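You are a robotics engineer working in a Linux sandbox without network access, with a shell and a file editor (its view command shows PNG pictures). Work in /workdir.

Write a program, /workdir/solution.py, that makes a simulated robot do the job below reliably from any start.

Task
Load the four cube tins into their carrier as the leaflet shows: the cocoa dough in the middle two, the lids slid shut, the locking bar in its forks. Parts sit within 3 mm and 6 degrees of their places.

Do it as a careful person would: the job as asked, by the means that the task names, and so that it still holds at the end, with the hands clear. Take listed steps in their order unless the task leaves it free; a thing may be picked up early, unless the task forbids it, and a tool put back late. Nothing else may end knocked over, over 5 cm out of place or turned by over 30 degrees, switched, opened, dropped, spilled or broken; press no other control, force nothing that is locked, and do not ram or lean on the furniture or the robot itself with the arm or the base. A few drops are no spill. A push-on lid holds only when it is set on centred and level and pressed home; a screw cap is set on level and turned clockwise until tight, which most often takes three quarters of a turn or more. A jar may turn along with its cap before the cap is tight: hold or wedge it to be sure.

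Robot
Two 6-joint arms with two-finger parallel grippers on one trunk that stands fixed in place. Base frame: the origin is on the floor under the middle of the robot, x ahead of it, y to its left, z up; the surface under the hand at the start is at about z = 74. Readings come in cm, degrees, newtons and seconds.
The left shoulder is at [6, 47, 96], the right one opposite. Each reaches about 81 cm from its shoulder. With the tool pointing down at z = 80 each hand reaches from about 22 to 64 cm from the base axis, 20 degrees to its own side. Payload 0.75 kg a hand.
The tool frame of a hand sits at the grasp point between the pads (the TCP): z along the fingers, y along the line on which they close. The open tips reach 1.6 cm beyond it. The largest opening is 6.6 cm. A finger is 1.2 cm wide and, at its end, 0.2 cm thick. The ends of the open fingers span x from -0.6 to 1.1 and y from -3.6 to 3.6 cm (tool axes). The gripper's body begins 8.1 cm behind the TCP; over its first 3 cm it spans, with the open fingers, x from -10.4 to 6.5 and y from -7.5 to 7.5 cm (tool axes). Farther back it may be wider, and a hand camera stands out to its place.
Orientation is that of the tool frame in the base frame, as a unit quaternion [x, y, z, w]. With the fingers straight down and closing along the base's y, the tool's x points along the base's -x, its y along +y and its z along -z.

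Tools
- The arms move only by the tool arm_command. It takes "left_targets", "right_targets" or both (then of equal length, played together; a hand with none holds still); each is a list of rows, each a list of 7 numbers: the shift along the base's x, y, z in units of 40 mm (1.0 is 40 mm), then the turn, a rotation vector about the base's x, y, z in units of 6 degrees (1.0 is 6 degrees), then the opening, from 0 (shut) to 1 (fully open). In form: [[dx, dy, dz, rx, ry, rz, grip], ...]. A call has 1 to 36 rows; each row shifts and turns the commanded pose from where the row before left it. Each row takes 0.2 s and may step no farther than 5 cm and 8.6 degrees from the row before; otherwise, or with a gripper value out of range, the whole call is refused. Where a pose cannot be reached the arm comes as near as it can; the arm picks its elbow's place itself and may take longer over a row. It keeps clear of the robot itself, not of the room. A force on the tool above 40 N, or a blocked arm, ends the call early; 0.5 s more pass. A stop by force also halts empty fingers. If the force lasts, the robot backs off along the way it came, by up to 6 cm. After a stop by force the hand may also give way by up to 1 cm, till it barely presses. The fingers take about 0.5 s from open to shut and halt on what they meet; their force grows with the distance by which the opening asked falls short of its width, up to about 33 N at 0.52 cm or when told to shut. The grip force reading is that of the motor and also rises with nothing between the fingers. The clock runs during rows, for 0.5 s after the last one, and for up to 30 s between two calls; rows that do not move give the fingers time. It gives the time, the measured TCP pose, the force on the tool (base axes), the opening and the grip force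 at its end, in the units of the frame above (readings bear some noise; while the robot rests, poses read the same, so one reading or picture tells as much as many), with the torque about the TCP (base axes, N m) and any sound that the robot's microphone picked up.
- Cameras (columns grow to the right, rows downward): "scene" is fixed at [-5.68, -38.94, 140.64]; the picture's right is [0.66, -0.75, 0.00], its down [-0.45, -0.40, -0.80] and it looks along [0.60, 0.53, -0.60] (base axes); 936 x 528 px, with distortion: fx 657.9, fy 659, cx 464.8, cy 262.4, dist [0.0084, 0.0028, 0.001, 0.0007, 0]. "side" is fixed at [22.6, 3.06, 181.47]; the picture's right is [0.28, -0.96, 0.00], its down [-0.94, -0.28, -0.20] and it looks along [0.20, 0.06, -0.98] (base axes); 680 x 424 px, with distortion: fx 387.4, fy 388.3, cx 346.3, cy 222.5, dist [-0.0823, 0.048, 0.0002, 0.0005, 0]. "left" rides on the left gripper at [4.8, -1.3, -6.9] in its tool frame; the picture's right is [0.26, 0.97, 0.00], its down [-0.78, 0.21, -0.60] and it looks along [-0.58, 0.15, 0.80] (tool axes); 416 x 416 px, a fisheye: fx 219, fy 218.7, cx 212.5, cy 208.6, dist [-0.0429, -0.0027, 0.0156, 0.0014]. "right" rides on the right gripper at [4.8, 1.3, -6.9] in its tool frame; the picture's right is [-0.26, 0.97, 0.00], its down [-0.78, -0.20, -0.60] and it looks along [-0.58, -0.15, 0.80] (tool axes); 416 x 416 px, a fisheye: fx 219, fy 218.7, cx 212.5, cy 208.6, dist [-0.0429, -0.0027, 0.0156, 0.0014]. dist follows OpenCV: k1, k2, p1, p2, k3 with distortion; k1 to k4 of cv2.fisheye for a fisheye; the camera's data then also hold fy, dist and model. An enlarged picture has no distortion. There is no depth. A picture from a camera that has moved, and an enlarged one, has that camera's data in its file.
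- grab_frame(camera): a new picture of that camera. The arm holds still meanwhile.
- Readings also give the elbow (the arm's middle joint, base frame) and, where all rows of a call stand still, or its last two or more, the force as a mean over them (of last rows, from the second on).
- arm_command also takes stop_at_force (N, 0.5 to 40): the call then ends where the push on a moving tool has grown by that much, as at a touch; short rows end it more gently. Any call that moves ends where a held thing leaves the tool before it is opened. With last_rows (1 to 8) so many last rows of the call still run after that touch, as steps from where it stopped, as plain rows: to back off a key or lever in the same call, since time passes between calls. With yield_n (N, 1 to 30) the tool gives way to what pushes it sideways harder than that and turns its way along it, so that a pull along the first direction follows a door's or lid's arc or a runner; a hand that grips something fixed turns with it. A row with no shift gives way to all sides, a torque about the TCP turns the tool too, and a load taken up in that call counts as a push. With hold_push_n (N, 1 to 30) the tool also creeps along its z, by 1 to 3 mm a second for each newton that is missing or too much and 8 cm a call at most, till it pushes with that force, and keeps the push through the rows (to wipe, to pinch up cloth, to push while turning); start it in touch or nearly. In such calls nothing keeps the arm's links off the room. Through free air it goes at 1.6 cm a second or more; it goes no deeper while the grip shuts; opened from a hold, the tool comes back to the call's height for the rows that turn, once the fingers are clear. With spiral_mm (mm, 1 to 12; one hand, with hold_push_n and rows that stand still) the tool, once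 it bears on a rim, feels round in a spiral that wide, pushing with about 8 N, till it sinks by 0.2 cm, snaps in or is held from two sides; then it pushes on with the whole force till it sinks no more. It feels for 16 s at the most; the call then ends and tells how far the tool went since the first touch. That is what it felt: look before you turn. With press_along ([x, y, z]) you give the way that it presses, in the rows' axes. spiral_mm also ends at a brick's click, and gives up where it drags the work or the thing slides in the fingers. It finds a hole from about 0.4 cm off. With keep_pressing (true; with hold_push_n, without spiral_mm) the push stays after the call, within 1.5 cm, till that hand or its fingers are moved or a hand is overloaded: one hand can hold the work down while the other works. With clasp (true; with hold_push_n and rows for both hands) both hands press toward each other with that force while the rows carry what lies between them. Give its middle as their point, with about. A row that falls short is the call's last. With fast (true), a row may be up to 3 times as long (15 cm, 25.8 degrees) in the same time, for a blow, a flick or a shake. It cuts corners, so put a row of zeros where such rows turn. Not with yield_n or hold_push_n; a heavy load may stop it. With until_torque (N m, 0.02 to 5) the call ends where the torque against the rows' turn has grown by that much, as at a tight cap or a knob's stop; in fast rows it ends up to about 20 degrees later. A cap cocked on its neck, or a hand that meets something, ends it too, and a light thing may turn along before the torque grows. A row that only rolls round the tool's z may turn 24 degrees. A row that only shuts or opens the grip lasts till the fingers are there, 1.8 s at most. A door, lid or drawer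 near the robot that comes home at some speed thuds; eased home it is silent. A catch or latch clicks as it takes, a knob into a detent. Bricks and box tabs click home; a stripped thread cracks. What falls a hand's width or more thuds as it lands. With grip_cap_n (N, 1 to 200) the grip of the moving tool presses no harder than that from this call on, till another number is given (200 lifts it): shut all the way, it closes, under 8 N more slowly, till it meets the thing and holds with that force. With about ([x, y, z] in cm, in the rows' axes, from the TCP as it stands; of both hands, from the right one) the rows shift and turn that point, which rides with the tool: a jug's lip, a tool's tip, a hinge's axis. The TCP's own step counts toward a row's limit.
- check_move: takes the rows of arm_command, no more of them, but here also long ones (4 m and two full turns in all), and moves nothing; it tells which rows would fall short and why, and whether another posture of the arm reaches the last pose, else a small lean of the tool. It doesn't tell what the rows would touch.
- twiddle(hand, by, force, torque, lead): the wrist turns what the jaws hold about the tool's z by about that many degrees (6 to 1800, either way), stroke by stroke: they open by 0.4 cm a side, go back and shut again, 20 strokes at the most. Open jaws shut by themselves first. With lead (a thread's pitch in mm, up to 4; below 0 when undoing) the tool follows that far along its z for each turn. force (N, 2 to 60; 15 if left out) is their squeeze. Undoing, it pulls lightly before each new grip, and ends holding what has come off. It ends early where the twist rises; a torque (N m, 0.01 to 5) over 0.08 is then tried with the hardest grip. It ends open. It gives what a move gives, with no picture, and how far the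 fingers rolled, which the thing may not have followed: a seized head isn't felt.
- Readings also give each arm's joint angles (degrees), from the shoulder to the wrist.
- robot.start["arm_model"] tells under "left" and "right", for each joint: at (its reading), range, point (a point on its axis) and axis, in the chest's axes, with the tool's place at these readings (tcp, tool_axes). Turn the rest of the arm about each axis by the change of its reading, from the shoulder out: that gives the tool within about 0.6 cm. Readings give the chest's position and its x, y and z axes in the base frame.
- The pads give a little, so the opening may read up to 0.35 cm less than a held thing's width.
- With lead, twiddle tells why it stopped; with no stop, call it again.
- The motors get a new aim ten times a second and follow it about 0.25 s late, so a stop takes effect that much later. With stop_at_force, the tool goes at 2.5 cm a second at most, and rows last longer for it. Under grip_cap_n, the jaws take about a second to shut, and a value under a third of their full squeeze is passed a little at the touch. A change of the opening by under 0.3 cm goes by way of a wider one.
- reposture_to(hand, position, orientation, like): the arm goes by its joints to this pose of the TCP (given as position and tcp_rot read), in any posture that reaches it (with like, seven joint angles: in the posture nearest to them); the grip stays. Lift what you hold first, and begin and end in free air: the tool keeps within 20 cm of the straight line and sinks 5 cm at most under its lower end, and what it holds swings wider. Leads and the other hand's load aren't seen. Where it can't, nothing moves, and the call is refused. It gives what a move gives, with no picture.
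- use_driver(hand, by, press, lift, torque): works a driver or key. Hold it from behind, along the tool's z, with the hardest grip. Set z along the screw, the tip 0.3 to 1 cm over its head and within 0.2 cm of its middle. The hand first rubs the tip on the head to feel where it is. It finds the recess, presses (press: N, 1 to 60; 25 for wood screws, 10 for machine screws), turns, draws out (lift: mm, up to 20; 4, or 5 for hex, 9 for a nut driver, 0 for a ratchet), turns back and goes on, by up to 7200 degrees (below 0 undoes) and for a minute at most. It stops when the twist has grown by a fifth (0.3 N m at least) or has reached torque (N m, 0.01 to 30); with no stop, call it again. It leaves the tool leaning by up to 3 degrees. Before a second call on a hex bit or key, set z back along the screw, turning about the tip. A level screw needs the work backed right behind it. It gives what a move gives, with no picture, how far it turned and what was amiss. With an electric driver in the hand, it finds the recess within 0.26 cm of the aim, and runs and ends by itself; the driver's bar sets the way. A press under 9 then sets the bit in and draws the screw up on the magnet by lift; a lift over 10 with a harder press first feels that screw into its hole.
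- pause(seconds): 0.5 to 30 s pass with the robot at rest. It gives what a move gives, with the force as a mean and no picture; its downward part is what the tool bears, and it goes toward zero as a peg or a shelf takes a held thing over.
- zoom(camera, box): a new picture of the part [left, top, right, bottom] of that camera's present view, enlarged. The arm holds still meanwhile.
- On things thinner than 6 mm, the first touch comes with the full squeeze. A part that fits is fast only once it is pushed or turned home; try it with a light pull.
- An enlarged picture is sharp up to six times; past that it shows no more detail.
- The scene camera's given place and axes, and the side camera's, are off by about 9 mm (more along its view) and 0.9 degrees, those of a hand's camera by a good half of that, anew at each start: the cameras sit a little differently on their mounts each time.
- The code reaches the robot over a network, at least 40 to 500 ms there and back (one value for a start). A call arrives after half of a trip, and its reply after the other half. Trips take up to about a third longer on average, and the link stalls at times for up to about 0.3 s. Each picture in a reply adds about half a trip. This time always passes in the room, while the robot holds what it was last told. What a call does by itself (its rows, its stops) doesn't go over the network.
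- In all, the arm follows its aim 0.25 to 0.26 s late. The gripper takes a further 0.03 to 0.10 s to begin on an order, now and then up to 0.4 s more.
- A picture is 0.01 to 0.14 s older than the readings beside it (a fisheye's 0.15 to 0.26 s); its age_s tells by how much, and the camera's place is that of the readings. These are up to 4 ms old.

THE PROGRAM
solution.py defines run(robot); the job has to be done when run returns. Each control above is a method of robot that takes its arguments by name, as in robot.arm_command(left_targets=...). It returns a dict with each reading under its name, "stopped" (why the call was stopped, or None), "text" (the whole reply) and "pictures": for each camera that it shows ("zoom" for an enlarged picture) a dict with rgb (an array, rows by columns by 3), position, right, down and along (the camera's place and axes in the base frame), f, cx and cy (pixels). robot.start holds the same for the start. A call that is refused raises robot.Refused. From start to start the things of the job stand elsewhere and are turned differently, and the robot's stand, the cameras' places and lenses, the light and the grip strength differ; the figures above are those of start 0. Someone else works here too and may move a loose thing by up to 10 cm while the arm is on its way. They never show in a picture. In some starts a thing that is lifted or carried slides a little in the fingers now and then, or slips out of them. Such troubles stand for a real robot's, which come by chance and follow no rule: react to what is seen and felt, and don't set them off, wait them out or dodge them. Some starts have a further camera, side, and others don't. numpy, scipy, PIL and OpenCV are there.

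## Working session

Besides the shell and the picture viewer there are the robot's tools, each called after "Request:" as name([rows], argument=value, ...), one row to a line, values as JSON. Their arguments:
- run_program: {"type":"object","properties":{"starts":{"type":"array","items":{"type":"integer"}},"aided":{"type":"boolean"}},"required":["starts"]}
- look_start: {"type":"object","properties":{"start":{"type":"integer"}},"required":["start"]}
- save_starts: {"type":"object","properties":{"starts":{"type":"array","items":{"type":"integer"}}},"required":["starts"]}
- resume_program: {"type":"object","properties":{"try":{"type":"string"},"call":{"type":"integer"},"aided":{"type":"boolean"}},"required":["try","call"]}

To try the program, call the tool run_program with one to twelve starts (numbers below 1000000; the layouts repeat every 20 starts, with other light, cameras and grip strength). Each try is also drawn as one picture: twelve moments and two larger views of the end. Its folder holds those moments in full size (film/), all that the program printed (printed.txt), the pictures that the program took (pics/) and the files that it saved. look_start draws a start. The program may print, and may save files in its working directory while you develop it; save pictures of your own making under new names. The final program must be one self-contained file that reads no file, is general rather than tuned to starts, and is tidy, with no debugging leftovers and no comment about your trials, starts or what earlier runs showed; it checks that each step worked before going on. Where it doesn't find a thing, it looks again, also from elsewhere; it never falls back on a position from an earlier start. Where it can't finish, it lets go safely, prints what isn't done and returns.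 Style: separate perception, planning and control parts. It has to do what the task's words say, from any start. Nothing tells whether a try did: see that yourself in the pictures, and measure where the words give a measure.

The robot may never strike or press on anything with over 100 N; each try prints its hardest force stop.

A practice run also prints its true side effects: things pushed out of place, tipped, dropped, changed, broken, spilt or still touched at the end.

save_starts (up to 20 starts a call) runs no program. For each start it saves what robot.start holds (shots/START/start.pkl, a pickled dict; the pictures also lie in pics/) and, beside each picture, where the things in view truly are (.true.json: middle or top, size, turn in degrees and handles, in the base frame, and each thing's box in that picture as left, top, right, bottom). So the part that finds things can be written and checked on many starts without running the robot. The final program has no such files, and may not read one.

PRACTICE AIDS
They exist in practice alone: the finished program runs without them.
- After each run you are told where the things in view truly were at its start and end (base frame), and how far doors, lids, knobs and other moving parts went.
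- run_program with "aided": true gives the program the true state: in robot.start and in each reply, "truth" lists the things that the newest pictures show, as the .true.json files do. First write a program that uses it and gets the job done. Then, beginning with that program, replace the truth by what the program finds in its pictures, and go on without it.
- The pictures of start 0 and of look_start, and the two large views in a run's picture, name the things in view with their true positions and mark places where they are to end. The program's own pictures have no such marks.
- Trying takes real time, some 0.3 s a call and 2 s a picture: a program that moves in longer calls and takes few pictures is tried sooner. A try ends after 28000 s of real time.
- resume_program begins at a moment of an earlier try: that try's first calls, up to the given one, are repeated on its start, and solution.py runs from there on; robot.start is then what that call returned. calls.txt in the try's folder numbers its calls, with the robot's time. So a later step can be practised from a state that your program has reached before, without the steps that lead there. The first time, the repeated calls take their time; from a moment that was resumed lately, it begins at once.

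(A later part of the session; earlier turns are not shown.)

```bash
cd /workdir; ./sb 041 | cut -c1-700
```

```text
start27 80 fetch_bar0: injected drop | 86 start_afresh0: bar slipped out of fingers | 139 tin0: tin does not sit right | 177 start_afresh0: there is no tin that hands can take | 222 start_afresh0: there is no tin that hands can take | 267 start_afresh0: there is no tin that hands can take | 312 start_afresh0: there is no tin that hands can take | 357 start_afresh0: there is no tin that hands can take | 402 start_afresh0: there is no tin that hands can take | 410 start_afresh0: == end 0 1380.0 1264
start28 80 fetch_bar0: injected drop | 86 start_afresh0: bar slipped out of fingers | 286 roll6: stopped in row 8 (left hand): held thing left tool; comman | 292 start_afresh6: cocoa roll slipped out of fingers | 519 close_tin10: lid is not where it was | 619 close_tin11: stopped in row 12 (left hand): held thing left tool; comma | 625 start_afresh11: lid slipped out of fingers | 677 close_tin11: stopped in row 8 (left hand): held thing left tool; comman | 683 start_afresh11: lid slipped out of fingers | 752 tow_bar12: bar is not where it was | 786 tow_bar12: bar is not where it was | 820 tow_bar12: bar is not where it was | 854 tow_bar12: bar is not where it was | 888 tow_bar12: bar is not 
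start29 38 fetch_bar0: injected drop | 44 start_afresh0: bar slipped out of fingers | 528 tow_bar12: stopped in row 16 (left hand): force on tool passed its limit  | 563 tow_bar12: stopped in row 2 (left hand): force on tool passed its limit a | 596 tow_bar12: stopped in row 16 (left hand): force on tool passed its limit  | 631 tow_bar12: left hand did not get where it was sent | 637 start_afresh12: left hand did not get where it was sent | 672 tow_bar12: stopped in row 2 (left hand): force on tool passed its limit a | 707 tow_bar12: stopped in row 3 (left hand): force on tool passed its limit a | 742 tow_bar12: stopped in row 4 (left hand): force on tool passed its limit a | 767 start_afres
start30 76 fetch_bar0: injected drop | 82 start_afresh0: bar slipped out of fingers | 162 tin0: tin is not where it was | 777 lock12: == end 13 1522.7 1381
start31 36 fetch_bar0: injected drop | 42 start_afresh0: bar slipped out of fingers | 203 tin3: stopped in row 12 (left hand): held thing left tool; comma | 209 start_afresh3: tin slipped out of fingers | 492 close_tin10: stopped in row 9 (left hand): held thing left tool; comman | 498 start_afresh10: lid slipped out of fingers | 698 lock12: == end 13 1422.7 1379
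start32 76 fetch_bar0: injected drop | 82 start_afresh0: bar slipped out of fingers | 628 tow_bar12: stopped in row 2 (left hand): force on tool passed its limit a | 663 tow_bar12: stopped in row 3 (left hand): force on tool passed its limit a | 698 tow_bar12: stopped in row 2 (left hand): force on tool passed its limit a | 731 tow_bar12: stopped in row 16 (left hand): force on tool passed its limit  | 766 tow_bar12: stopped in row 2 (left hand): force on tool passed its limit a | 800 tow_bar12: bar is not where it was | 806 start_afresh12: left hand did not get where it was sent | 831 start_afresh12: left hand did not get where it was sent | 838 start_afresh12: left hand did not get where i
```

```bash
cd /workdir && ls && wc -l src/* && cat build.sh && cat src/e_job.py
```

```text
__pycache__
build.sh
dev.py
e1.py
ed.py
err_031_start12.pkl
err_031_start15.pkl
err_031_start16.pkl
err_031_start9.pkl
exp7.py
exp8.py
exp9.py
hook.py
lg
lib.py
mont.py
old
pics
runs
sb
shapefit.py
shots
sm
solution.py
src
src_028
src_032
src_038
start0
survey.pkl
sv
t10.py
t11.py
t12.py
t13.py
t14.py
t15.py
t16.py
t17.py
t18.py
t20.py
t21.py
t22.py
t23.py
t24.py
t25.py
t26.py
t27.py
t28.py
t29.py
t30.py
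t31.py
t32.py
t33.py
t34.py
t35.py
t36.py
t40.py
t41.py
t42.py
t43.py
t44.py
t45.py
t46.py
t47.py
t50.py
t51.py
t52.py
t53.py
t54.py
t55.py
t56.py
t57.py
t58.py
tp.py
tr.py
v.py
   224 src/a_geom.py
   244 src/b1_shape.py
   174 src/b2_parts.py
   215 src/b3_sight.py
   206 src/b4_survey.py
   312 src/c_plan.py
   161 src/d1_arm.py
   249 src/d2_hand.py
   319 src/e_job.py
  2104 total
#!/bin/bash
# build.sh LAST RESUME FIRST
cd /workdir; cat src/*.py > solution.py
if [ "$1" != final ]; then printf "\nLAST=${1:-99}\nRESUME='/workdir/runs/$2'\nFIRST=${3:-0}\nINJECT=dict(${INJ:-most=0})\n" >> solution.py; cat hook.py >> solution.py; fi
python3 -c "exec(open('solution.py').read())"


# ============================================================================
# The job
# ============================================================================

LOOKOUTS = {"left": [([39, 44, 97], 0, 5), ([56, 44, 97], 0, 10), ([58, 27, 94], -12, 18), ([56, 10, 94], -12, 27),
                     ([39, 16, 97], -12, 8)],
            "right": [([55, -9, 96], 20, 20), ([39, -9, 97], 15, 8)]}
HANDOVER = pose([46, 1, TABLE_Z + 16], rot_z(85) @ rot_x(15) @ rot_y(135))
ORDER = (TIN,) * 4 + ROLLS + (LID,) * 4 + (BAR,)
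PATIENCE = 20  # steps and setbacks in a row that bring no further part in


class Job:
    def __init__(self, robot):
        self.world = World()
        self.left, self.right = (Hand(robot, side, self.world) for side in ("left", "right"))
        self.tours, self.drawn, self.surveyed = 0, False, False

    def tour(self, hand):
        """Pictures of the table from above, each time from slightly other places."""
        sights, aside = [], rot_z(137 * self.tours) @ [2.5 * min(self.tours, 1), 0, 0]
        for position, heading, tilt in LOOKOUTS[hand.side]:
            hand.arrive(pose(position + aside, tool_rotation(heading, tilt)))
            sights.append(hand.look())
        hand.move(REST[hand.side], pace=4.0)
        return sights

    def survey(self):
        left, right = self.tour(self.left), self.tour(self.right)
        self.tours += 1
        if not self.world.anchor(left):
            raise Setback("the carrier is not seen")
        self.world.align(self.world.spot_carrier(right))
        self.left.calibrate(left)
        self.right.calibrate(right)
        guesses = self.world.take_stock(left + right)
        if len(self.world.loaded) < len(ORDER):
            kind, base, seat = self.next_seat()
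            guesses.append(Part(kind, base.frame @ seat))
        for guess in guesses:
            if guess.kind in self.world.missing():
                hand = self.left if abreast(guess.middle, self.left.kinematics.shoulder) < 66 or guess.middle[1] > 0 else self.right
                self.world.add_stray(guess, hand.look_round(guess.middle))
                hand.travel(REST[hand.side])
        self.world.map_room(left + right)

    def start_afresh(self):
        self.right.withdraw()
        self.left.withdraw()
        self.survey()
        if self.world.missing():
            self.survey()
        self.surveyed = True

    def next_seat(self):
        """The kind of part that goes in next, what it goes onto, and where on that."""
        done = len(self.world.loaded)
        kind = ORDER[done]
        if kind in (TIN, BAR):
            return kind, self.world.carrier, POCKETS[done] if kind is TIN else BAR_SEAT
        return kind, self.world.loaded[done % 4], LID_SHUT if kind is LID else ROLL_SEAT

    def seat(self, gap, away=(0, 0, 4.0)):
        self.world.fit_in(self.left.load, *self.next_seat()[1:])
        self.left.let_go(gap, away)

    def load_tin(self, tin, grasp):
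        hand, (_, carrier, pocket) = self.left, self.next_seat()
        hand.pick(tin, grasp)
        hand.lower(carrier, lambda: clear_of(hand.placing(carrier.frame @ pocket), TIN_RELEASE, carrier),
                   POCKET_TOP + 0.3, 0.25, 0.45)
        self.seat(0.8)

    def load_roll(self, roll, grasp):
        hand, tin = self.left, self.next_seat()[1]
        hand.pick(roll, grasp)
        hand.lower(tin, lambda: clear_of(hand.placing(tin.frame @ ROLL_SEAT), ROLL_RELEASE, tin),
                   TIN_HEIGHT - 0.7, 0.12, 0.6, ROLL_LANDING)
        self.seat(0.55, OVER_ROLL)

    def close_tin(self, lid, grasp):
        hand, tin = self.left, self.next_seat()[1]

        def slid(back, up=0.0):
            return hand.placing(tin.frame @ pose([-back, 0, up]) @ LID_SHUT)

        hand.pick(lid, grasp)
        hand.line_up(tin, lambda: slid(6.0, 0.8), 0.14, (1, 0, -1))
        hand.way_out = [slid(6.0)]
        for back, up in ((5.2, -0.05), (4.0, -0.05), (1.5, 0), (-0.25, 0)):
            hand.move(slid(back, up), pace=0.4, learn=0)
            hand.track(tin)
        lid.put(hand.tool @ hand.hold)
        if not lies_in(lid, tin.frame @ LID_SHUT):
            raise Setback("the lid does not run on its tin's rim")
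        self.seat(2.0)

    def inspect(self, part):
        """How far a part that has been put in lies from its seat; None if it is not seen there."""
        sights = self.right.watch(self.left) if part.kind is BAR else [self.left.track(part)]
        if part.kind in ROLLS:
            part.base.local = part.base.seat
            self.world.measure(part.base, TIN_PLAY, sights)
        return self.world.measure(part, SEAT_SPREADS[part.kind], sights)

    def prove(self, part):
        """Look whether the part that went in last sits right, and mend it if not."""
        post = self.left.eased(tool_at(part.middle + [-1, 0, 8], tool_rotation(-15, 28)))
        if part.kind is not BAR and apart(self.left.tool, post)[0] > 7:
            self.left.travel(post)
        for attempt in range(6):
            miss = self.inspect(part)
            log("CONFIRM", part.kind.name, miss)
            if miss is None:
                break
            if sits_right(part.kind, miss / (1 + 0.08 * attempt)):
                part.local, part.sound = part.seat, True
                return
            if part.kind in ROLLS:
                self.centre_roll(part)
            elif part.kind is LID and miss[2] < 0.25:
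                self.left.slide(part, sliding_grasps(self.left, part.base)[0], pose([0.3 - miss[0], 0, 0]))
            else:
                break
        self.world.take_out(part)
        raise Setback(f"the {part.kind.name} does not sit right")

    def centre_roll(self, roll):
        """Draw a roll to the middle of its tin with the shut fingertips on the trailing side of its top."""
        hand, tin = self.left, roll.base
        rotation = hand.eased(tool_at(roll.middle + [1.5, 0, 2], tool_rotation(-30, 15)))[:3, :3]
        hand.press_on(roll, np.r_[0.6 * unit(roll.local[:2, 3]), ROLL_HEIGHT], rotation)
        for _ in range(5):
            miss = self.inspect(roll)
            log("  drag", miss)
            if miss is None or np.linalg.norm(miss[:2]) < 0.08:
                break
            hand.drag(-0.8 * tin.frame[:3, :2] @ miss[:2])
        hand.move(raised(hand.tool, 2.5), shifted(hand.tool, OVER_ROLL), pace=2.6)

    def relay_lid(self, hand, lid, grasp, place):
        self.left.travel(REST["left"])
        hand.pick(lid, grasp)
        hand.set_down(place)
        hand.track(lid)
        lid.sound = True
        hand.travel(REST[hand.side])

    def turn_over(self, part, hand, grasp, place):
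        hand.pick(part, grasp)
        hand.set_down(place)
        self.surveyed = False

    def draw_carrier(self, grasp, place):
        carrier = self.world.carrier
        self.left.slide(carrier, grasp, inverse(carrier.frame) @ place, 0.2)
        self.drawn, self.surveyed = True, False

    def fetch_bar(self, bar, grasp):
        """Bring the bar out from behind the carrier while that is still empty."""
        hand, carrier = self.left, self.world.carrier
        hand.pick(bar, grasp)
        over = BAR.resting(np.array([-2, 5, 0]), FORK_TOP + 3, rot_y(BAR.pitch_of(hand.picked_at)))
        hand.travel(carrier.frame @ over @ inverse(hand.hold))
        sight = hand.look()
        if self.world.locate(sight, carrier, Spread(1.0, 1.0, 3.0, 1.5), bar).support < SURE:
            for _, fix in self.world.spot_carrier([sight]):
                carrier.put(fix.frame)
        hand.set_down(choose_bar_place(hand, hand, self.world, bar, grasp))
        hand.track(bar)
        bar.sound, self.surveyed = BAR.pitch_of(bar.frame) == 0, False

    def tow_bar(self, bar):
        """Draw a bar that the fingers cannot get round into the open, with their tips pressed on its end."""
        hand = self.left
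        spot = BAR.middle + [0, BAR_HALF - 2.5, 0] + bar.frame[2, :3] * [BAR_WIDTH / 2, 0, BAR_HEIGHT / 2]
        rotation = hand.eased(tool_at(apply(bar.frame, spot) + [3, 0, 2], tool_rotation(0, 20)))[:3, :3]
        hand.press_on(bar, spot, rotation)
        points, place = choose_tow(self.world, bar, apply(bar.frame, spot))
        hand.move(*(shifted(hand.tool, point - points[0] - [0, 0, 0.6]) for point in points), pace=0.7, learn=0)
        bar.put(place)
        bar.sound = self.surveyed = False

    def stand_bar(self, bar, grasp):
        """Set a flat bar on its edge: the left hand turns it halfway, the right one takes it by its faces and goes on."""
        upright = bar_grasp(0, along=apply(grasp.tool, TIP)[1] - 3.3)
        place = choose_bar_place(self.right, self.left, self.world, bar, upright)
        self.left.pick(bar, grasp)
        self.left.travel(HANDOVER @ inverse(self.left.hold))
        self.right.take_from(self.left, upright._replace(tool=BAR_FLIP @ upright.tool))
        place = self.right.picked_at = place @ BAR_FLIP
        self.right.set_down(raised(place, -0.4))
        bar.put(place @ BAR_FLIP)
        self.surveyed = False

    def watch_bar(self):
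        """How far the held bar's two ends lie from their places."""
        hand, bar = self.left, self.left.load
        bar.put(hand.tool @ hand.hold)
        frame, support = gauge(bar, [0.3, 0.8, 0.3, 3, 1.5, 1], self.right.watch(hand), self.world.parts(bar))
        if support < 0.4 or hand.width < 0.6 * hand.held_width:
            raise Setback("the bar is not seen in the fingers")
        hand.hold = hand.steady_hold = inverse(hand.tool) @ frame
        return apply(inverse(self.world.carrier.frame @ BAR_SEAT) @ frame, BAR_ENDS) - BAR_ENDS

    def steer_bar(self, ends, within=np.inf, learn=0.7):
        """Move the held bar till its ends lie as given, and tell where they are."""
        for attempt in range(6):
            goal = self.left.placing(self.world.carrier.frame @ BAR_SEAT @ bar_between(ends))
            self.left.move(clear_of(goal, 1.4, *self.world.loaded), pace=0.3, learn=learn)
            seen = self.watch_bar()
            if (np.abs(seen - ends) < np.multiply(within, 1 + 0.2 * attempt)).all():
                break
        return seen

    def lock(self, bar, grasp):
        """Bring the bar down behind the lids' tabs, set its right end in against the fork's wall, then its left."""
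        hand, carrier = self.left, self.world.carrier
        self.right.grip(FULL_WIDTH)
        hand.pick(bar, grasp)
        ends = np.array([[-0.7, 0.4, 5.2], [-0.8, 0.4, 6.6]])
        hand.travel(raised(hand.placing(carrier.frame @ BAR_SEAT @ bar_between(ends)), 1.5))
        hand.track(carrier)
        self.watch_bar()
        self.steer_bar(ends, [0.3, 0.4, 1.0])
        ends[:, 2] = 3.0, 4.4
        self.steer_bar(ends, [0.3, 0.3, 0.5])
        for end, levels in enumerate((((2.7, 4.3), (1.2, 2.8)), ((1.0, 2.6), (1.2, 1.2)))):
            for probe in (-0.05, -0.05, -0.3, 0.15, -0.15):
                ends[end, 0], ends[:, 2] = probe, levels[0]
                self.steer_bar(ends, np.roll([[0.15, 0.25, 0.4], [0.4, 0.25, 0.5]], end, 0), 0.7 - 0.3 * end)
                ends[:, 2] = levels[1]
                if self.steer_bar(ends, learn=0)[:end + 1, 2].max() < 1.75:
                    break
            else:
                raise Setback("the bar does not go into its forks")
            ends[:, 1] = -0.2
        self.seat(0.9)

    def preparation(self):
        """The step, if any, that has to come while the carrier is empty."""
        hand, world = self.left, self.world
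        if not self.drawn and (choice := choose_carrier_place(hand, world)):
            return self.draw_carrier, *choice
        for bar in world.spare(BAR):
            if not bar_waits_well(hand, world, bar, bar.frame) and (grasp := choose_bar_grasp(hand, world, bar)):
                return self.fetch_bar, bar, grasp
        return None

    def next_step(self):
        """What to do next: a method and its arguments."""
        hand, world = self.left, self.world
        if not self.surveyed:
            return (self.start_afresh,)
        if world.loaded and not world.loaded[-1].sound:
            return self.prove, world.loaded[-1]
        if not world.loaded and (step := self.preparation()):
            return step
        kind, base, seat = self.next_seat()
        for part in world.spare(kind):
            if lies_in(part, base.frame @ seat):
                return world.fit_in, part, base, seat
            if kind is BAR and (grasp := choose_bar_grasp(hand, world, part)):
                return self.stand_bar if BAR.pitch_of(part.frame) else self.lock, part, grasp
            if kind is BAR:
                return self.tow_bar, part
        if kind is TIN and (choice := choose_tin(hand, world, base.frame @ seat)):
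            return self.load_tin, *choice
        if kind in ROLLS and (choice := choose_roll(hand, world, kind, base)):
            return self.load_roll, *choice
        if kind is LID and (choice := choose_lid(hand, world, base)):
            return self.close_tin, *choice
        for giver in (self.right, hand):
            if kind is LID and (choice := choose_relay(giver, hand, world, base)):
                return self.relay_lid, giver, *choice
        for part in world.spare(kind):
            if choice := choose_turn((hand, self.right), world, part):
                return self.turn_over, part, *choice
        raise Setback(f"there is no {kind.name} that the hands can take")

    def work(self):
        """Take step after step till all parts sit right; gives how many do."""
        done = idle = 0
        while done < len(ORDER) and idle < PATIENCE:
            try:
                step, *arguments = self.next_step()
                step(*arguments)
            except Setback as setback:
                log("SETBACK", setback)
                print(f"Setback: {setback}.")
                self.surveyed = False
            sound = sum(part.sound for part in self.world.loaded)
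            done, idle = sound, 0 if sound > done else idle + 1
        return done

    def stand_down(self):
        """Leave the hands empty and clear; a load that cannot be put back is given up."""
        for hand in (self.right, self.left):
            for attempt in range(4):
                try:
                    hand.withdraw()
                    break
                except Setback as setback:
                    print(f"Setback: {setback}.")
                    hand.load = hand.load if attempt < 2 else None


def run(robot):
    job = Job(robot)
    try:
        done = job.work()
    finally:
        job.stand_down()
    if done < len(ORDER):
        print("Not done. Still to go in:", ", ".join(kind.name for kind in ORDER[done:]))
    else:
        print("Done: the tins are filled, shut and locked in their carrier.")
```

```bash
cd /workdir && cat src/a_geom.py src/c_plan.py
```

```text
import copy
import itertools
from collections import namedtuple

import cv2
import numpy as np
from scipy import ndimage, optimize
from scipy.spatial import ConvexHull
from scipy.spatial.transform import Rotation


# ============================================================================
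# Geometry: rigid poses (4 x 4, cm), cameras, arm kinematics
# ============================================================================

def rotvec(degrees):
    return Rotation.from_rotvec(np.asarray(degrees, float), degrees=True).as_matrix()


def rot_x(angle):
    return rotvec([angle, 0, 0])


def rot_y(angle):
    return rotvec([0, angle, 0])


def rot_z(angle):
    return rotvec([0, 0, angle])


def turn_of(rotation):
    """Rotation vector (degrees) of a rotation or a pose."""
    return Rotation.from_matrix(rotation[:3, :3]).as_rotvec(degrees=True)


def pose(position=(0, 0, 0), rotation=None):
    out = np.eye(4)
    out[:3, 3] = position
    if rotation is not None:
        out[:3, :3] = rotation[:3, :3]
    return out


def inverse(frame):
    return np.linalg.inv(frame)


def apply(frame, points):
    return np.asarray(points, float) @ frame[:3, :3].T + frame[:3, 3]


def shifted(frame, shift):
    return pose(frame[:3, 3] + shift, frame)


def raised(frame, height):
    return shifted(frame, [0, 0, height])


def yaw_of(frame):
    """The heading of a frame, told by its y axis, which is the one that parts topple about."""
    return np.degrees(np.arctan2(-frame[0, 1], frame[1, 1]))


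def lean_of(frame):
    return np.degrees(np.arccos(np.clip(frame[2, 2], -1, 1)))


def wrap(angle, period=360.0):
    return (angle + period / 2) % period - period / 2


def apart(a, b):
    """Distance (cm) and angle (degrees) between two poses."""
    return np.linalg.norm(a[:3, 3] - b[:3, 3]), np.linalg.norm(turn_of(a[:3, :3] @ b[:3, :3].T))


def abreast(a, b):
    """The distance between two points as seen from above."""
    return np.hypot(a[0] - b[0], a[1] - b[1])


def difference(a, b):
    """The shift and the turn about its own origin that take pose b to pose a."""
    return np.r_[a[:3, 3] - b[:3, 3], turn_of(a[:3, :3] @ b[:3, :3].T)]


def offset(frame, change):
    return pose(frame[:3, 3] + change[:3], rotvec(change[3:]) @ frame[:3, :3])


def blend(a, b, share):
    return offset(a, share * difference(b, a))


def unit(vectors):
    vectors = np.asarray(vectors, float)
    return vectors / np.maximum(np.linalg.norm(vectors, axis=-1, keepdims=True), 1e-12)


def tool_rotation(heading, tilt):
    """Fingers leaning by tilt from straight down toward heading, closing on a level line."""
    return rot_z(heading) @ rot_y(-tilt) @ np.diag([-1.0, 1.0, -1.0])


def angle_about(axis, a, b):
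    """The turn about the axis that brings vector a nearest to vector b."""
    return np.degrees(np.arctan2(axis @ np.cross(a, b), a @ b - (a @ axis) * (b @ axis)))


class Kinematics:
    """The six turning joints of one arm, from the robot's own arm model. The last three meet in the wrist."""

    def __init__(self, model, chest):
        self.live = [i for i, axis in enumerate(model["axis"]) if np.linalg.norm(axis) > 0.5]
        self.at = np.array(model["at"], float)[self.live]
        self.limits = np.array(model["range"], float)[self.live]
        self.points = apply(chest, np.array(model["point"], float)[self.live])
        self.axes = unit(np.array(model["axis"], float)[self.live] @ chest[:3, :3].T)
        self.home = chest @ pose(model["tcp"], Rotation.from_matrix(np.array(model["tool_axes"], float).T).as_matrix())
        self.shoulder, elbow, self.wrist = self.points[[1, 2, 4]]
        self.upper_arm, self.forearm = elbow - self.shoulder, self.wrist - elbow
        self.lengths = np.linalg.norm([self.upper_arm, self.forearm], axis=1)
        self.wrist_in_tool = apply(inverse(self.home), self.wrist)

    def forward(self, joints):
        frame = np.eye(4)
        for turn, point in zip(rotvec(self.axes * (joints - self.at)[:, None]), self.points):
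            frame = frame @ pose(point - turn @ point, turn)
        return frame @ self.home

    def solve(self, goal, near=(0,) * 6):
        """The joints for a tool pose; of the wrist's two postures, the one whose roll is nearer to the given one."""
        axes, (upper, lower) = self.axes, self.lengths
        stretch = apply(goal, self.wrist_in_tool) - self.shoulder
        bend = np.degrees(np.arccos(np.clip((stretch @ stretch - upper ** 2 - lower ** 2) / (2 * upper * lower), -1, 1)))
        turns = np.zeros(6)
        turns[0] = angle_about(axes[0], self.wrist - self.shoulder, stretch)
        turns[2] = bend - angle_about(axes[2], self.upper_arm, self.forearm)
        swing, _, elbow = rotvec(axes[:3] * turns[:3, None])
        turns[1] = angle_about(axes[1], self.upper_arm + elbow @ self.forearm, swing.T @ stretch)
        rest = (swing @ rotvec(axes[1] * turns[1]) @ elbow).T @ goal[:3, :3] @ self.home[:3, :3].T
        roll = self.at[3] + angle_about(axes[3], axes[5], rest @ axes[5])
        turns[3] = near[3] + wrap(roll - near[3], 180) - self.at[3]
        for joint, other in ((4, 5), (5, 4)):
            rest = rotvec(axes[joint - 1] * turns[joint - 1]).T @ rest
            turns[joint] = wrap(self.at[joint] + angle_about(axes[joint], axes[other], rest @ axes[other])) - self.at[joint]
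        return self.at + turns

    def spare_reach(self, goal):
        """How much farther (cm) the wrist could get from the shoulder."""
        return self.lengths.sum() - np.linalg.norm(apply(goal, self.wrist_in_tool) - self.shoulder)

    def at_ease(self, joints):
        """Whether the joints are well within their ranges."""
        margins = [5, 2, 5, 40, 5, 12]
        return ((joints > self.limits[:, 0] + margins) & (joints < self.limits[:, 1] - margins)).all()

    def follow(self, frames, joints):
        """The joints all along a chain of tool poses."""
        return np.array(list(itertools.accumulate(frames, lambda near, frame: self.solve(frame, near), initial=joints))[1:])


class View:
    """One picture with its lens; frame is the camera's pose as the robot reports it."""

    def __init__(self, picture):
        self.rgb = np.asarray(picture["rgb"])
        self.height, self.width = self.rgb.shape[:2]
        axes = np.array([picture["right"], picture["down"], picture["along"]], float).T
        self.frame = pose(picture["position"], Rotation.from_matrix(axes).as_matrix())
        self.focal = np.array([picture["f"], picture.get("fy", picture["f"])], float)
        self.centre = np.array([picture["cx"], picture["cy"]], float)
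        self.dist = None if picture.get("dist") is None else np.array(picture["dist"], float)
        self.fisheye = picture.get("model") == "fisheye"
        self.tones = np.log(cv2.GaussianBlur(self.rgb.astype(np.float32), (0, 0), 0.7) + 60)
        yellow = np.log(cv2.GaussianBlur(self.rgb.astype(np.float32), (0, 0), 1.0) + 6) @ np.float32([-1.4, 2.4, -1])
        self.yellow = yellow - np.median(yellow[(self.rgb.max(2) > 60) & (np.abs(yellow) < 0.3)])

    def shows(self, pixels, border=4):
        inside = ((pixels > border) & (pixels < [self.width - border - 1, self.height - border - 1])).all(-1)
        return inside & (np.linalg.norm((pixels - self.centre) / self.focal, axis=-1) < 1.03) if self.fisheye else inside

    @staticmethod
    def sample(image, pixels):
        return cv2.remap(image, pixels.astype(np.float32), None, cv2.INTER_LINEAR, borderMode=cv2.BORDER_REPLICATE)

    def _bend(self, theta):
        return theta * np.polyval(np.r_[self.dist[::-1], 1.0], theta ** 2)

    def _distort(self, xy):
        k1, k2, p1, p2, k3 = self.dist
        x, y = xy[..., 0], xy[..., 1]
        r2 = np.minimum(x * x + y * y, 2.0)
        gain = 1 + r2 * (k1 + r2 * (k2 + r2 * k3))
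        return np.stack([x * gain + 2 * p1 * x * y + p2 * (r2 + 2 * x * x),
                         y * gain + 2 * p2 * x * y + p1 * (r2 + 2 * y * y)], -1)

    def project(self, points):
        """Pixels of points given in the camera's frame."""
        points = np.asarray(points, float)
        if self.fisheye:
            radius = np.maximum(np.hypot(points[..., :1], points[..., 1:2]), 1e-9)
            xy = points[..., :2] / radius * self._bend(np.minimum(np.arctan2(radius, points[..., 2:]), 1.5))
        else:
            xy = points[..., :2] / np.maximum(points[..., 2:], 0.05)
            if self.dist is not None:
                xy = self._distort(xy)
        return xy * self.focal + self.centre

    def rays(self, pixels):
        """Unit rays of pixels, in the camera's frame."""
        seen = (np.asarray(pixels, float) - self.centre) / self.focal
        if self.fisheye:
            bent = np.maximum(np.linalg.norm(seen, axis=-1, keepdims=True), 1e-9)
            grid = np.linspace(0, 1.5, 600)
            theta = np.interp(bent, self._bend(grid), grid)
            return np.concatenate([seen / bent * np.sin(theta), np.cos(theta)], -1)
        xy = seen
        if self.dist is not None:
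            for _ in range(8):
                xy = xy + seen - self._distort(xy)
        return unit(np.concatenate([xy, np.ones_like(xy[..., :1])], -1))


# ============================================================================
# Planning: clearances, grasps and free places. A choice is None where nothing will do.
# ============================================================================

Grasp = namedtuple("Grasp", "tool opening width depth tipping", defaults=[np.eye(4)])
ROLL_RELEASE = 2 * ROLL_RADIUS + 0.5
ROLL_LANDING = (0, 0, -2.9)  # a roll that lands leaning comes to rest over this point of its axis
OVER_ROLL = (0.7, -0.7, 6.0)  # from a roll's top to where the camera sees into the tin
TIN_RELEASE = 2 * RIM_HALF + 0.5
BAR_TRAIL = 21.0  # a bar that is drawn by its end pivots about the point this far behind


def headroom(points, parts, margin):
    return (points[:, 2] - ground(points, parts, margin)).min()


def lattice(xs, ys, zs, step=1.5):
    return box(*(np.linspace(low, high, int(abs(high - low) / step) + 2) for low, high in (xs, ys, zs)))


def finger_points(width):
    rings = [finger_solid(1, depth)[4:] for depth in (-1.6, -1.3, -1.0, -0.7, -0.4, 0, 0.5, 1, 2, 3, 4, 5.5)]
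    return np.vstack(mirrored(np.vstack(rings) + [0, width / 2, 0]))


def hand_points(width):
    """Points on the hand in the tool frame: fingers, their slides, the rail, the camera and the block opposite."""
    slides = mirrored(lattice([-1.8, 1.8], [width / 2 + 1, width / 2 + 4.2], [-8, -6.5]))
    return np.vstack([finger_points(width), *slides, lattice([-2.4, 2.4], [-7.5, 7.5], [-11.5, -8.8]),
                      lattice([3.6, 6.5], [-2.6, 2.6], [-9, -6.6]), lattice([-12, -5], [-3, 3], [-15, -9.5], 3)])


def tool_at(tip, rotation):
    return pose(tip - rotation @ TIP, rotation)


def slope(angle):
    return np.tan(np.radians(angle))


def tin_grasp(side, tilt):
    """Across the rim, from outside; slanting fingers take it higher up, so as to pass over the forks."""
    depth = np.interp(tilt, [25, 45], [1.5, 0.95])
    tool = tool_at([-0.3, 0, TIN_HEIGHT - depth], tool_rotation(0, tilt))
    return Grasp(pose(rotation=rot_z(side)) @ tool, FULL_WIDTH, 2 * RIM_HALF, depth + 0.5)


def roll_grasp(heading, tilt):
    """By the top only, since the fingers have little room in a tin."""
    tool = tool_at([0.2 * slope(tilt), 0, ROLL_HEIGHT - 0.95], tool_rotation(0, tilt))
    return Grasp(pose(rotation=rot_z(heading)) @ tool, 5.2, 2 * ROLL_RADIUS, 1.4)


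def fingertips_on(point, rotation):
    """The tool pose in which the shut fingers bear on the point with their lowest edge."""
    return pose(point - rotation @ finger_solid(1, 0)[1], rotation)


def lid_grasp(side, tilt):
    """By the tab: by its two edges from behind (side 0), or by its faces, which turns the lid square to the fingers."""
    height = LID_TOP + 0.3 + 0.48 * np.sin(np.radians(abs(tilt)))
    tool = tool_at([0.1 + 0.6 * slope(tilt), 0, height], tool_rotation(0, tilt))
    frame = pose([TAB_X, 0, 0], rot_z(side)) @ tool
    if side == 0:
        return Grasp(frame, 5.0, 2 * TAB_HALF, 1.7)
    return Grasp(frame, 3.2, 0.26, 1.7, pose([TAB_X, 0, 0], rot_z(wrap(side, 90))) @ pose([-TAB_X, 0, 0]))


def bar_grasp(tilt, lean=0.0, along=0.0, pitch=0):
    """Across the bar as it lies, on edge or flat. Leaning fingers reach farther; the bar then tips to lie square in them."""
    width, leans, levels = (BAR_HEIGHT, [8, 42], [0.12, -1.4]) if pitch else (BAR_WIDTH, [0, 10], [0.65, 0.12])
    opening, rotation = width + 2.0, rot_y(-lean) @ tool_rotation(-90, tilt)
    lowest = apply(tool_at(np.zeros(3), rotation), finger_points(opening))[:, 2].min()
    tip = inverse(BAR.resting(np.zeros(3), 0, rot_y(pitch))) @ pose([0, along, np.interp(lean, leans, levels) - lowest])
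    return Grasp(tip @ tool_at(np.zeros(3), rotation), opening, width, 1.6, tip @ pose(rotation=rot_y(-lean)) @ inverse(tip))


def round_grasps(kind):
    """Grasps from all round, for a part that lies any way up."""
    for side, tilt in itertools.product((0, 180), range(-180, 180, 8)):
        rotation = tool_rotation(side, tilt)
        along = rotation[:, 2]
        if kind in ROLLS:
            for turn in range(0, 180, 45):
                yield Grasp(pose(rotation=rot_z(turn)) @ tool_at(kind.middle + 0.3 * along, rotation), 5.2, 2 * ROLL_RADIUS, 2.6)
        elif kind is TIN:
            tool = tool_at(kind.middle + along * (2.0 - 2.7 / np.abs(along).max()), rotation)
            for turn in (0, 90):
                yield Grasp(pose(rotation=rot_z(turn)) @ tool, FULL_WIDTH, 5.7, 2.4)
        else:
            deepest = apply(tool_at(np.zeros(3), rotation), finger_points(0))[:, 2].max()
            for skirt in (-3.05, 3.05) if along[2] > 0.45 else ():
                yield Grasp(tool_at([-0.5, skirt, LID_SKIRT - deepest], rotation), 2.8, 0.5, 1.4)
            rotation = rot_x(90) @ rotation
            if along[0] < -0.7:
                yield Grasp(tool_at([LID_HALF - 1.7, 0, LID_TOP - 0.1], rotation), 3.2, 0.24, 2.2)


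def can_grasp(arm, frame, grasp, others, margin=0.0):
    tool = frame @ grasp.tool
    return arm.reaches(tool, 1.8 + margin) and headroom(apply(tool, hand_points(grasp.opening)), others, 0.15 + margin) > 0.1


def carrier_grasp(tilt):
    """By the walls between the two middle pockets."""
    return Grasp(tool_at([0.2, 0, CARRIER_FLOOR + 0.65], tool_rotation(0, tilt)), 4.0, 1.8, 1.6)


def choose_carrier_place(arm, world):
    """A free place near by from which the carrier's far pocket is easier to reach, and the grasp; or None."""
    def stretch(frame):
        return max(0.0, 3.0 - arm.kinematics.spare_reach(frame @ POCKETS[0] @ tin_grasp(0, 30).tool))

    carrier = world.carrier
    places = [offset(carrier.frame, np.r_[x, y, 0, 0, 0, turn]) for x in range(-4, 1) for y in range(4)
              for turn in range(-15, 1, 3) if np.hypot(x, y) < 4.2 and (turn == 0 or yaw_of(carrier.frame) + turn > -9)]
    places.sort(key=lambda place: stretch(place) + np.dot(apart(place, carrier.frame), [0.2, 0.04]))
    grasps = (grasp for grasp in map(carrier_grasp, range(21, 58, 3)) if can_grasp(arm, carrier.frame, grasp, world.parts(carrier)))
    for grasp, place in itertools.product(itertools.islice(grasps, 1), places):
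        if stretch(place) < stretch(carrier.frame) - 1.3 and is_free(world, carrier, place, 1.0):
            return grasp, place
    return None


def choose_tin(arm, world, pocket):
    """The tin and the grasp with the least tilt that also reaches the pocket; near tins first."""
    tins = sorted(world.upright(TIN), key=lambda tin: tin.frame[0, 3])
    for turned, tilt, tin, side in itertools.product((45, 100), range(15, 61, 3), tins, (0, 90, -90, 180)):
        if (abs(wrap(yaw_of(tin.frame) + side)) <= turned and arm.reaches(pocket @ tin_grasp(0, tilt).tool)
                and can_grasp(arm, tin.frame, tin_grasp(side, tilt), world.parts(tin))):
            tin.put(tin.frame @ pose(rotation=rot_z(side)))
            return tin, tin_grasp(0, tilt)
    return None


def clear_of(tool, width, *parts):
    """The tool pose, raised as far as fingers of that width need to stay off the parts."""
    return raised(tool, max(0.0, 0.15 - headroom(apply(tool, finger_points(width)), parts, 0.1)))


def choose_roll(arm, world, kind, tin):
    """The roll and grasp, and the heading at the tin that lets it be lowered farthest."""
    seat = tin.frame @ ROLL_SEAT
    options = [(clear_of(tool, ROLL_RELEASE, tin)[2, 3] - tool[2, 3] + 0.004 * tilt + 0.002 * abs(heading), heading, tilt)
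               for heading in range(-60, 1, 15) for tilt in range(6, 55, 3)
               for tool in [seat @ roll_grasp(heading, tilt).tool] if arm.reaches(tool, 2.5)]
    rolls = sorted(world.upright(kind), key=lambda roll: -roll.frame[1, 3])
    for (_, heading, tilt), roll, turn in itertools.product(sorted(options), rolls, (-20, -45, 0, -70, 20, -95)):
        frame = roll.frame @ pose(rotation=rot_z(turn - heading - yaw_of(roll.frame)))
        if can_grasp(arm, frame, roll_grasp(heading, tilt), world.parts(roll)):
            roll.put(frame)
            return roll, roll_grasp(heading, tilt)
    return None


def sliding_grasps(arm, tin):
    """The grasps with which a lid can be slid home on the tin, the least tilted first."""
    grasps = [lid_grasp(0, tilt) for tilt in range(15, 49, 3)]
    return [grasp for grasp in grasps if arm.reaches(tin.frame @ pose([0.4, 0, 0]) @ LID_SHUT @ grasp.tool)]


def choose_lid(arm, world, tin):
    """A lid that the arm can slide onto the tin as it lies, and the grasp."""
    for grasp, lid in itertools.product(sliding_grasps(arm, tin), world.upright(LID)):
        if can_grasp(arm, lid.frame, grasp, world.parts(lid)):
            return lid, grasp
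    return None


def is_free(world, part, frame, gap):
    points = apply(frame, part.kind.shape.middles[::3])
    return world.room_at(points).min() > gap and ground(points, world.parts(part), gap).max() <= TABLE_Z


def turning_ways(arm, kind, frame, pitch, others):
    """The grasps that bring a part from the frame to the pitch, each with the pitch at which to let go; the easiest first."""
    ways = []
    for grasp in round_grasps(kind):
        tilt = 180 - lean_of(frame @ grasp.tool)
        if tilt < 56 and abs((frame @ grasp.tool)[2, 1]) < 0.35 and can_grasp(arm, frame, grasp, others):
            for lean in range(-72, 73, 12) if kind is LID and pitch == 0 else range(-24, 25, 8):
                tool = kind.resting(np.zeros(3), TABLE_Z, rot_y(pitch + lean)) @ grasp.tool
                if lean_of(tool) > 126 and headroom(apply(tool, hand_points(grasp.opening)), [], 0) > 0.25:
                    ways.append((np.linalg.norm([tilt, 180 - lean_of(tool), 1.3 * lean, 60 * tool[2, 1]]), grasp, pitch + lean))
    return [way[1:] for way in sorted(ways, key=lambda way: way[0])]


def free_spots(arm, world, part):
    """Points of the table within the arm's easy reach that have room round them, the roomiest and nearest first."""
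    spots = TABLE_GRID[::5, ::5].reshape(-1, 3)
    spots = spots[np.abs(np.linalg.norm((spots - arm.kinematics.shoulder)[:, :2], axis=1) - 43) < 13]
    spots = spots[np.argsort(np.linalg.norm(spots - part.middle, axis=1))]
    return np.vstack([spots[(world.room_at(spots) > gap - 1) & (ground(spots, world.parts(part), gap) <= TABLE_Z)][:40:4]
                      for gap in (8, 6.5, 5)])


def choose_turn(hands, world, part):
    """The hand, the grasp and the pose to let go in, for a part that cannot be used as it lies.

    It is turned as near to upright as will go in one step; failing that, it is moved to where it can be turned.
    """
    def moves(arm, start, goal):
        ways = turning_ways(arm, kind, start, goal, others)[:12]
        for (way, release), spot, yaw in itertools.product(ways, spots, range(0, 360, 30)):
            end = kind.resting(spot, TABLE_Z, rot_z(yaw) @ rot_y(release))
            if arm.faces(end @ way.tool) and can_grasp(arm, end, way, others):
                yield way, end

    kind, others, spots = part.kind, world.parts(part), free_spots(hands[0], world, part)
    pitches = list(kind.lies)
    *better, present = pitches[:pitches.index(kind.pitch_of(part.frame)) + 1]
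    spins = range(0, 360, max(kind.period, 45)) if present == 180 else [0]
    for pitch, hand, spin in itertools.product([*better, present], hands, spins):
        frame = part.frame @ pose(rotation=rot_z(spin))
        for grasp, place in moves(hand, frame, pitch):
            if pitch == 0 or pitch in better or any(moves(hands[0], place, better[-1])):
                part.put(frame)
                return hand, grasp, place
    return None


def choose_parking(hand, world):
    """Where the load can be put back: where it came from, else in a free place."""
    part, grasp = hand.load, Grasp(inverse(hand.hold), hand.width + 1, hand.width, 0)
    places = (part.kind.resting(spot, TABLE_Z, rot_z(turn) @ hand.picked_at[:3, :3])
              for spot in free_spots(hand, world, part) for turn in (0, 20, -20, 40, 60))
    for place in itertools.chain([hand.picked_at], (place for place in places if is_free(world, part, place, 1.0))):
        if can_grasp(hand, raised(place, 0.4), grasp, world.parts(part)):
            return place
    return hand.picked_at


def choose_relay(giver, taker, world, tin):
    """A lid, the giver's grasp, and a free place to which it can bring the lid for the taker."""
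    lids = sorted(world.upright(LID), key=lambda lid: np.linalg.norm(lid.frame[:3, 3] - taker.kinematics.shoulder))
    places = [pose([x, y, TABLE_Z], rot_z(yaw)) for x in range(30, 56, 2) for y in range(-14, 14, 2)
              for yaw in (-15, -30, -45)]
    grasps = [lid_grasp(side, tilt) for sides in ((90, 0, -90), (65, -65, 115, -115)) for tilt in range(10, 46, 5) for side in sides]
    for taking, lid in itertools.product(sliding_grasps(taker, tin), lids):
        others = world.parts(lid)
        free = [place for place in places if taker.reaches(place @ taking.tool, 3.0) and is_free(world, lid, place, 1.5)]
        free.sort(key=lambda place: np.dot(apart(place, lid.frame), [1, 0.05]))
        for grasp in grasps:
            if can_grasp(giver, lid.frame, grasp, others):
                for place in free:
                    if can_grasp(giver, place @ inverse(grasp.tipping), grasp, others) and can_grasp(taker, place, taking, others):
                        return lid, grasp, place
    return None


def choose_bar_grasp(arm, world, bar):
    """The most upright grasp of the bar. A flat one is taken beside its middle, to leave room for the other hand."""
    pitch = BAR.pitch_of(bar.frame)
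    grasps = (bar_grasp(tilt, lean, along, pitch) for lean in range(0, 43, 2) for tilt in range(15, 46, 5)
              for along in ((3, 2, 4, 1, 5) if pitch else (0,)))
    return next((grasp for grasp in grasps if can_grasp(arm, bar.frame, grasp, world.parts(bar))), None)


def bar_waits_well(arm, world, bar, place, margin=0.0):
    """Whether upright fingers can take the bar from the place once the carrier is full."""
    grasp = bar_grasp(15, pitch=BAR.pitch_of(place))
    lids = [Part(LID, world.carrier.frame @ pocket @ LID_SHUT) for pocket in POCKETS]
    points = apply(place @ grasp.tool, hand_points(grasp.opening))
    return (apply(place, BAR.middle)[2] < TABLE_Z + 1 and arm.reaches(place @ grasp.tool, 2.0 + margin)
            and headroom(points, world.parts(bar) + lids, 0.2 + margin) > 0.1)


def choose_bar_place(giver, taker, world, bar, grasp):
    """A free place to which the giver can bring the bar with that grasp, and where it can wait for the taker."""
    middle, lie = bar.middle, BAR.resting(np.zeros(3), 0, rot_y(0 if grasp.width == BAR_WIDTH else 90))
    spots = [spot for spot in TABLE_GRID[::2, ::2].reshape(-1, 3)
             if all(26 < abreast(spot, arm.kinematics.shoulder) < 62 for arm in (giver, taker))]
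    stands = sorted(itertools.product(spots, range(-20, 91, 5)), key=lambda stand: abreast(stand[0], middle) + 0.2 * abs(stand[1]))
    for gap, (spot, yaw) in itertools.product((1.8, 1.2), stands):
        place = pose(spot, rot_z(yaw)) @ lie
        if (is_free(world, bar, place, gap) and bar_waits_well(taker, world, bar, place, 0.8)
                and can_grasp(giver, place @ inverse(grasp.tipping), grasp, world.parts(bar), 0.8)):
            return place
    raise Setback("there is no room to set the bar down")


def choose_tow(world, bar, start):
    """The points along which to draw the bar by its left end, out and round toward the arm, and where it will then lie."""
    points, tail = [start], start - BAR_TRAIL * bar.frame[:3, 1]
    for turn in np.interp(range(18), [5, 12], [0, 45]):
        point = points[-1] + rot_z(yaw_of(bar.frame) + turn) @ [0, 2, 0]
        if len(points) > 6 and world.room_at(point[None])[0] < 3:
            break
        points.append(point)
        tail = point + BAR_TRAIL * unit(tail - point)
    turn = angle_about(np.eye(3)[2], bar.frame[:3, 1], points[-1] - tail)
    return points, pose(points[-1], rot_z(turn)) @ pose(-start) @ bar.frame


def lies_in(part, seat):
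    """Whether a part is so far into its seat that it need not be lifted again."""
    bounds = {TIN: [0.5, 0.5, 0.4], LID: [4.5, 0.6, 0.4], BAR: [0.6, 1.0, 0.6]}.get(part.kind, [1.5, 1.5, 1.5])
    return (np.abs(apply(inverse(seat), part.middle) - part.kind.middle) < bounds).all()


def sits_right(kind, miss):
    """Whether a measured miss is within the job's bounds, with room for the measuring's error."""
    across, up, turn = {TIN: (0.3, 0.25, 4), LID: (0.2, 0.25, 4), BAR: (0.45, 0.45, 4)}.get(kind, (0.19, 0.3, 4))
    return np.linalg.norm(miss[:2]) < across and miss[2] < up and np.linalg.norm(miss[3:]) < turn


def bar_between(ends):
    """The bar's pose relative to its seat, from how far its right and left end lie from their places."""
    across, _, up = np.degrees((ends[1] - ends[0]) / (2 * BAR_HALF))
    return pose(ends.mean(0), rot_z(-across) @ rot_x(up))
```

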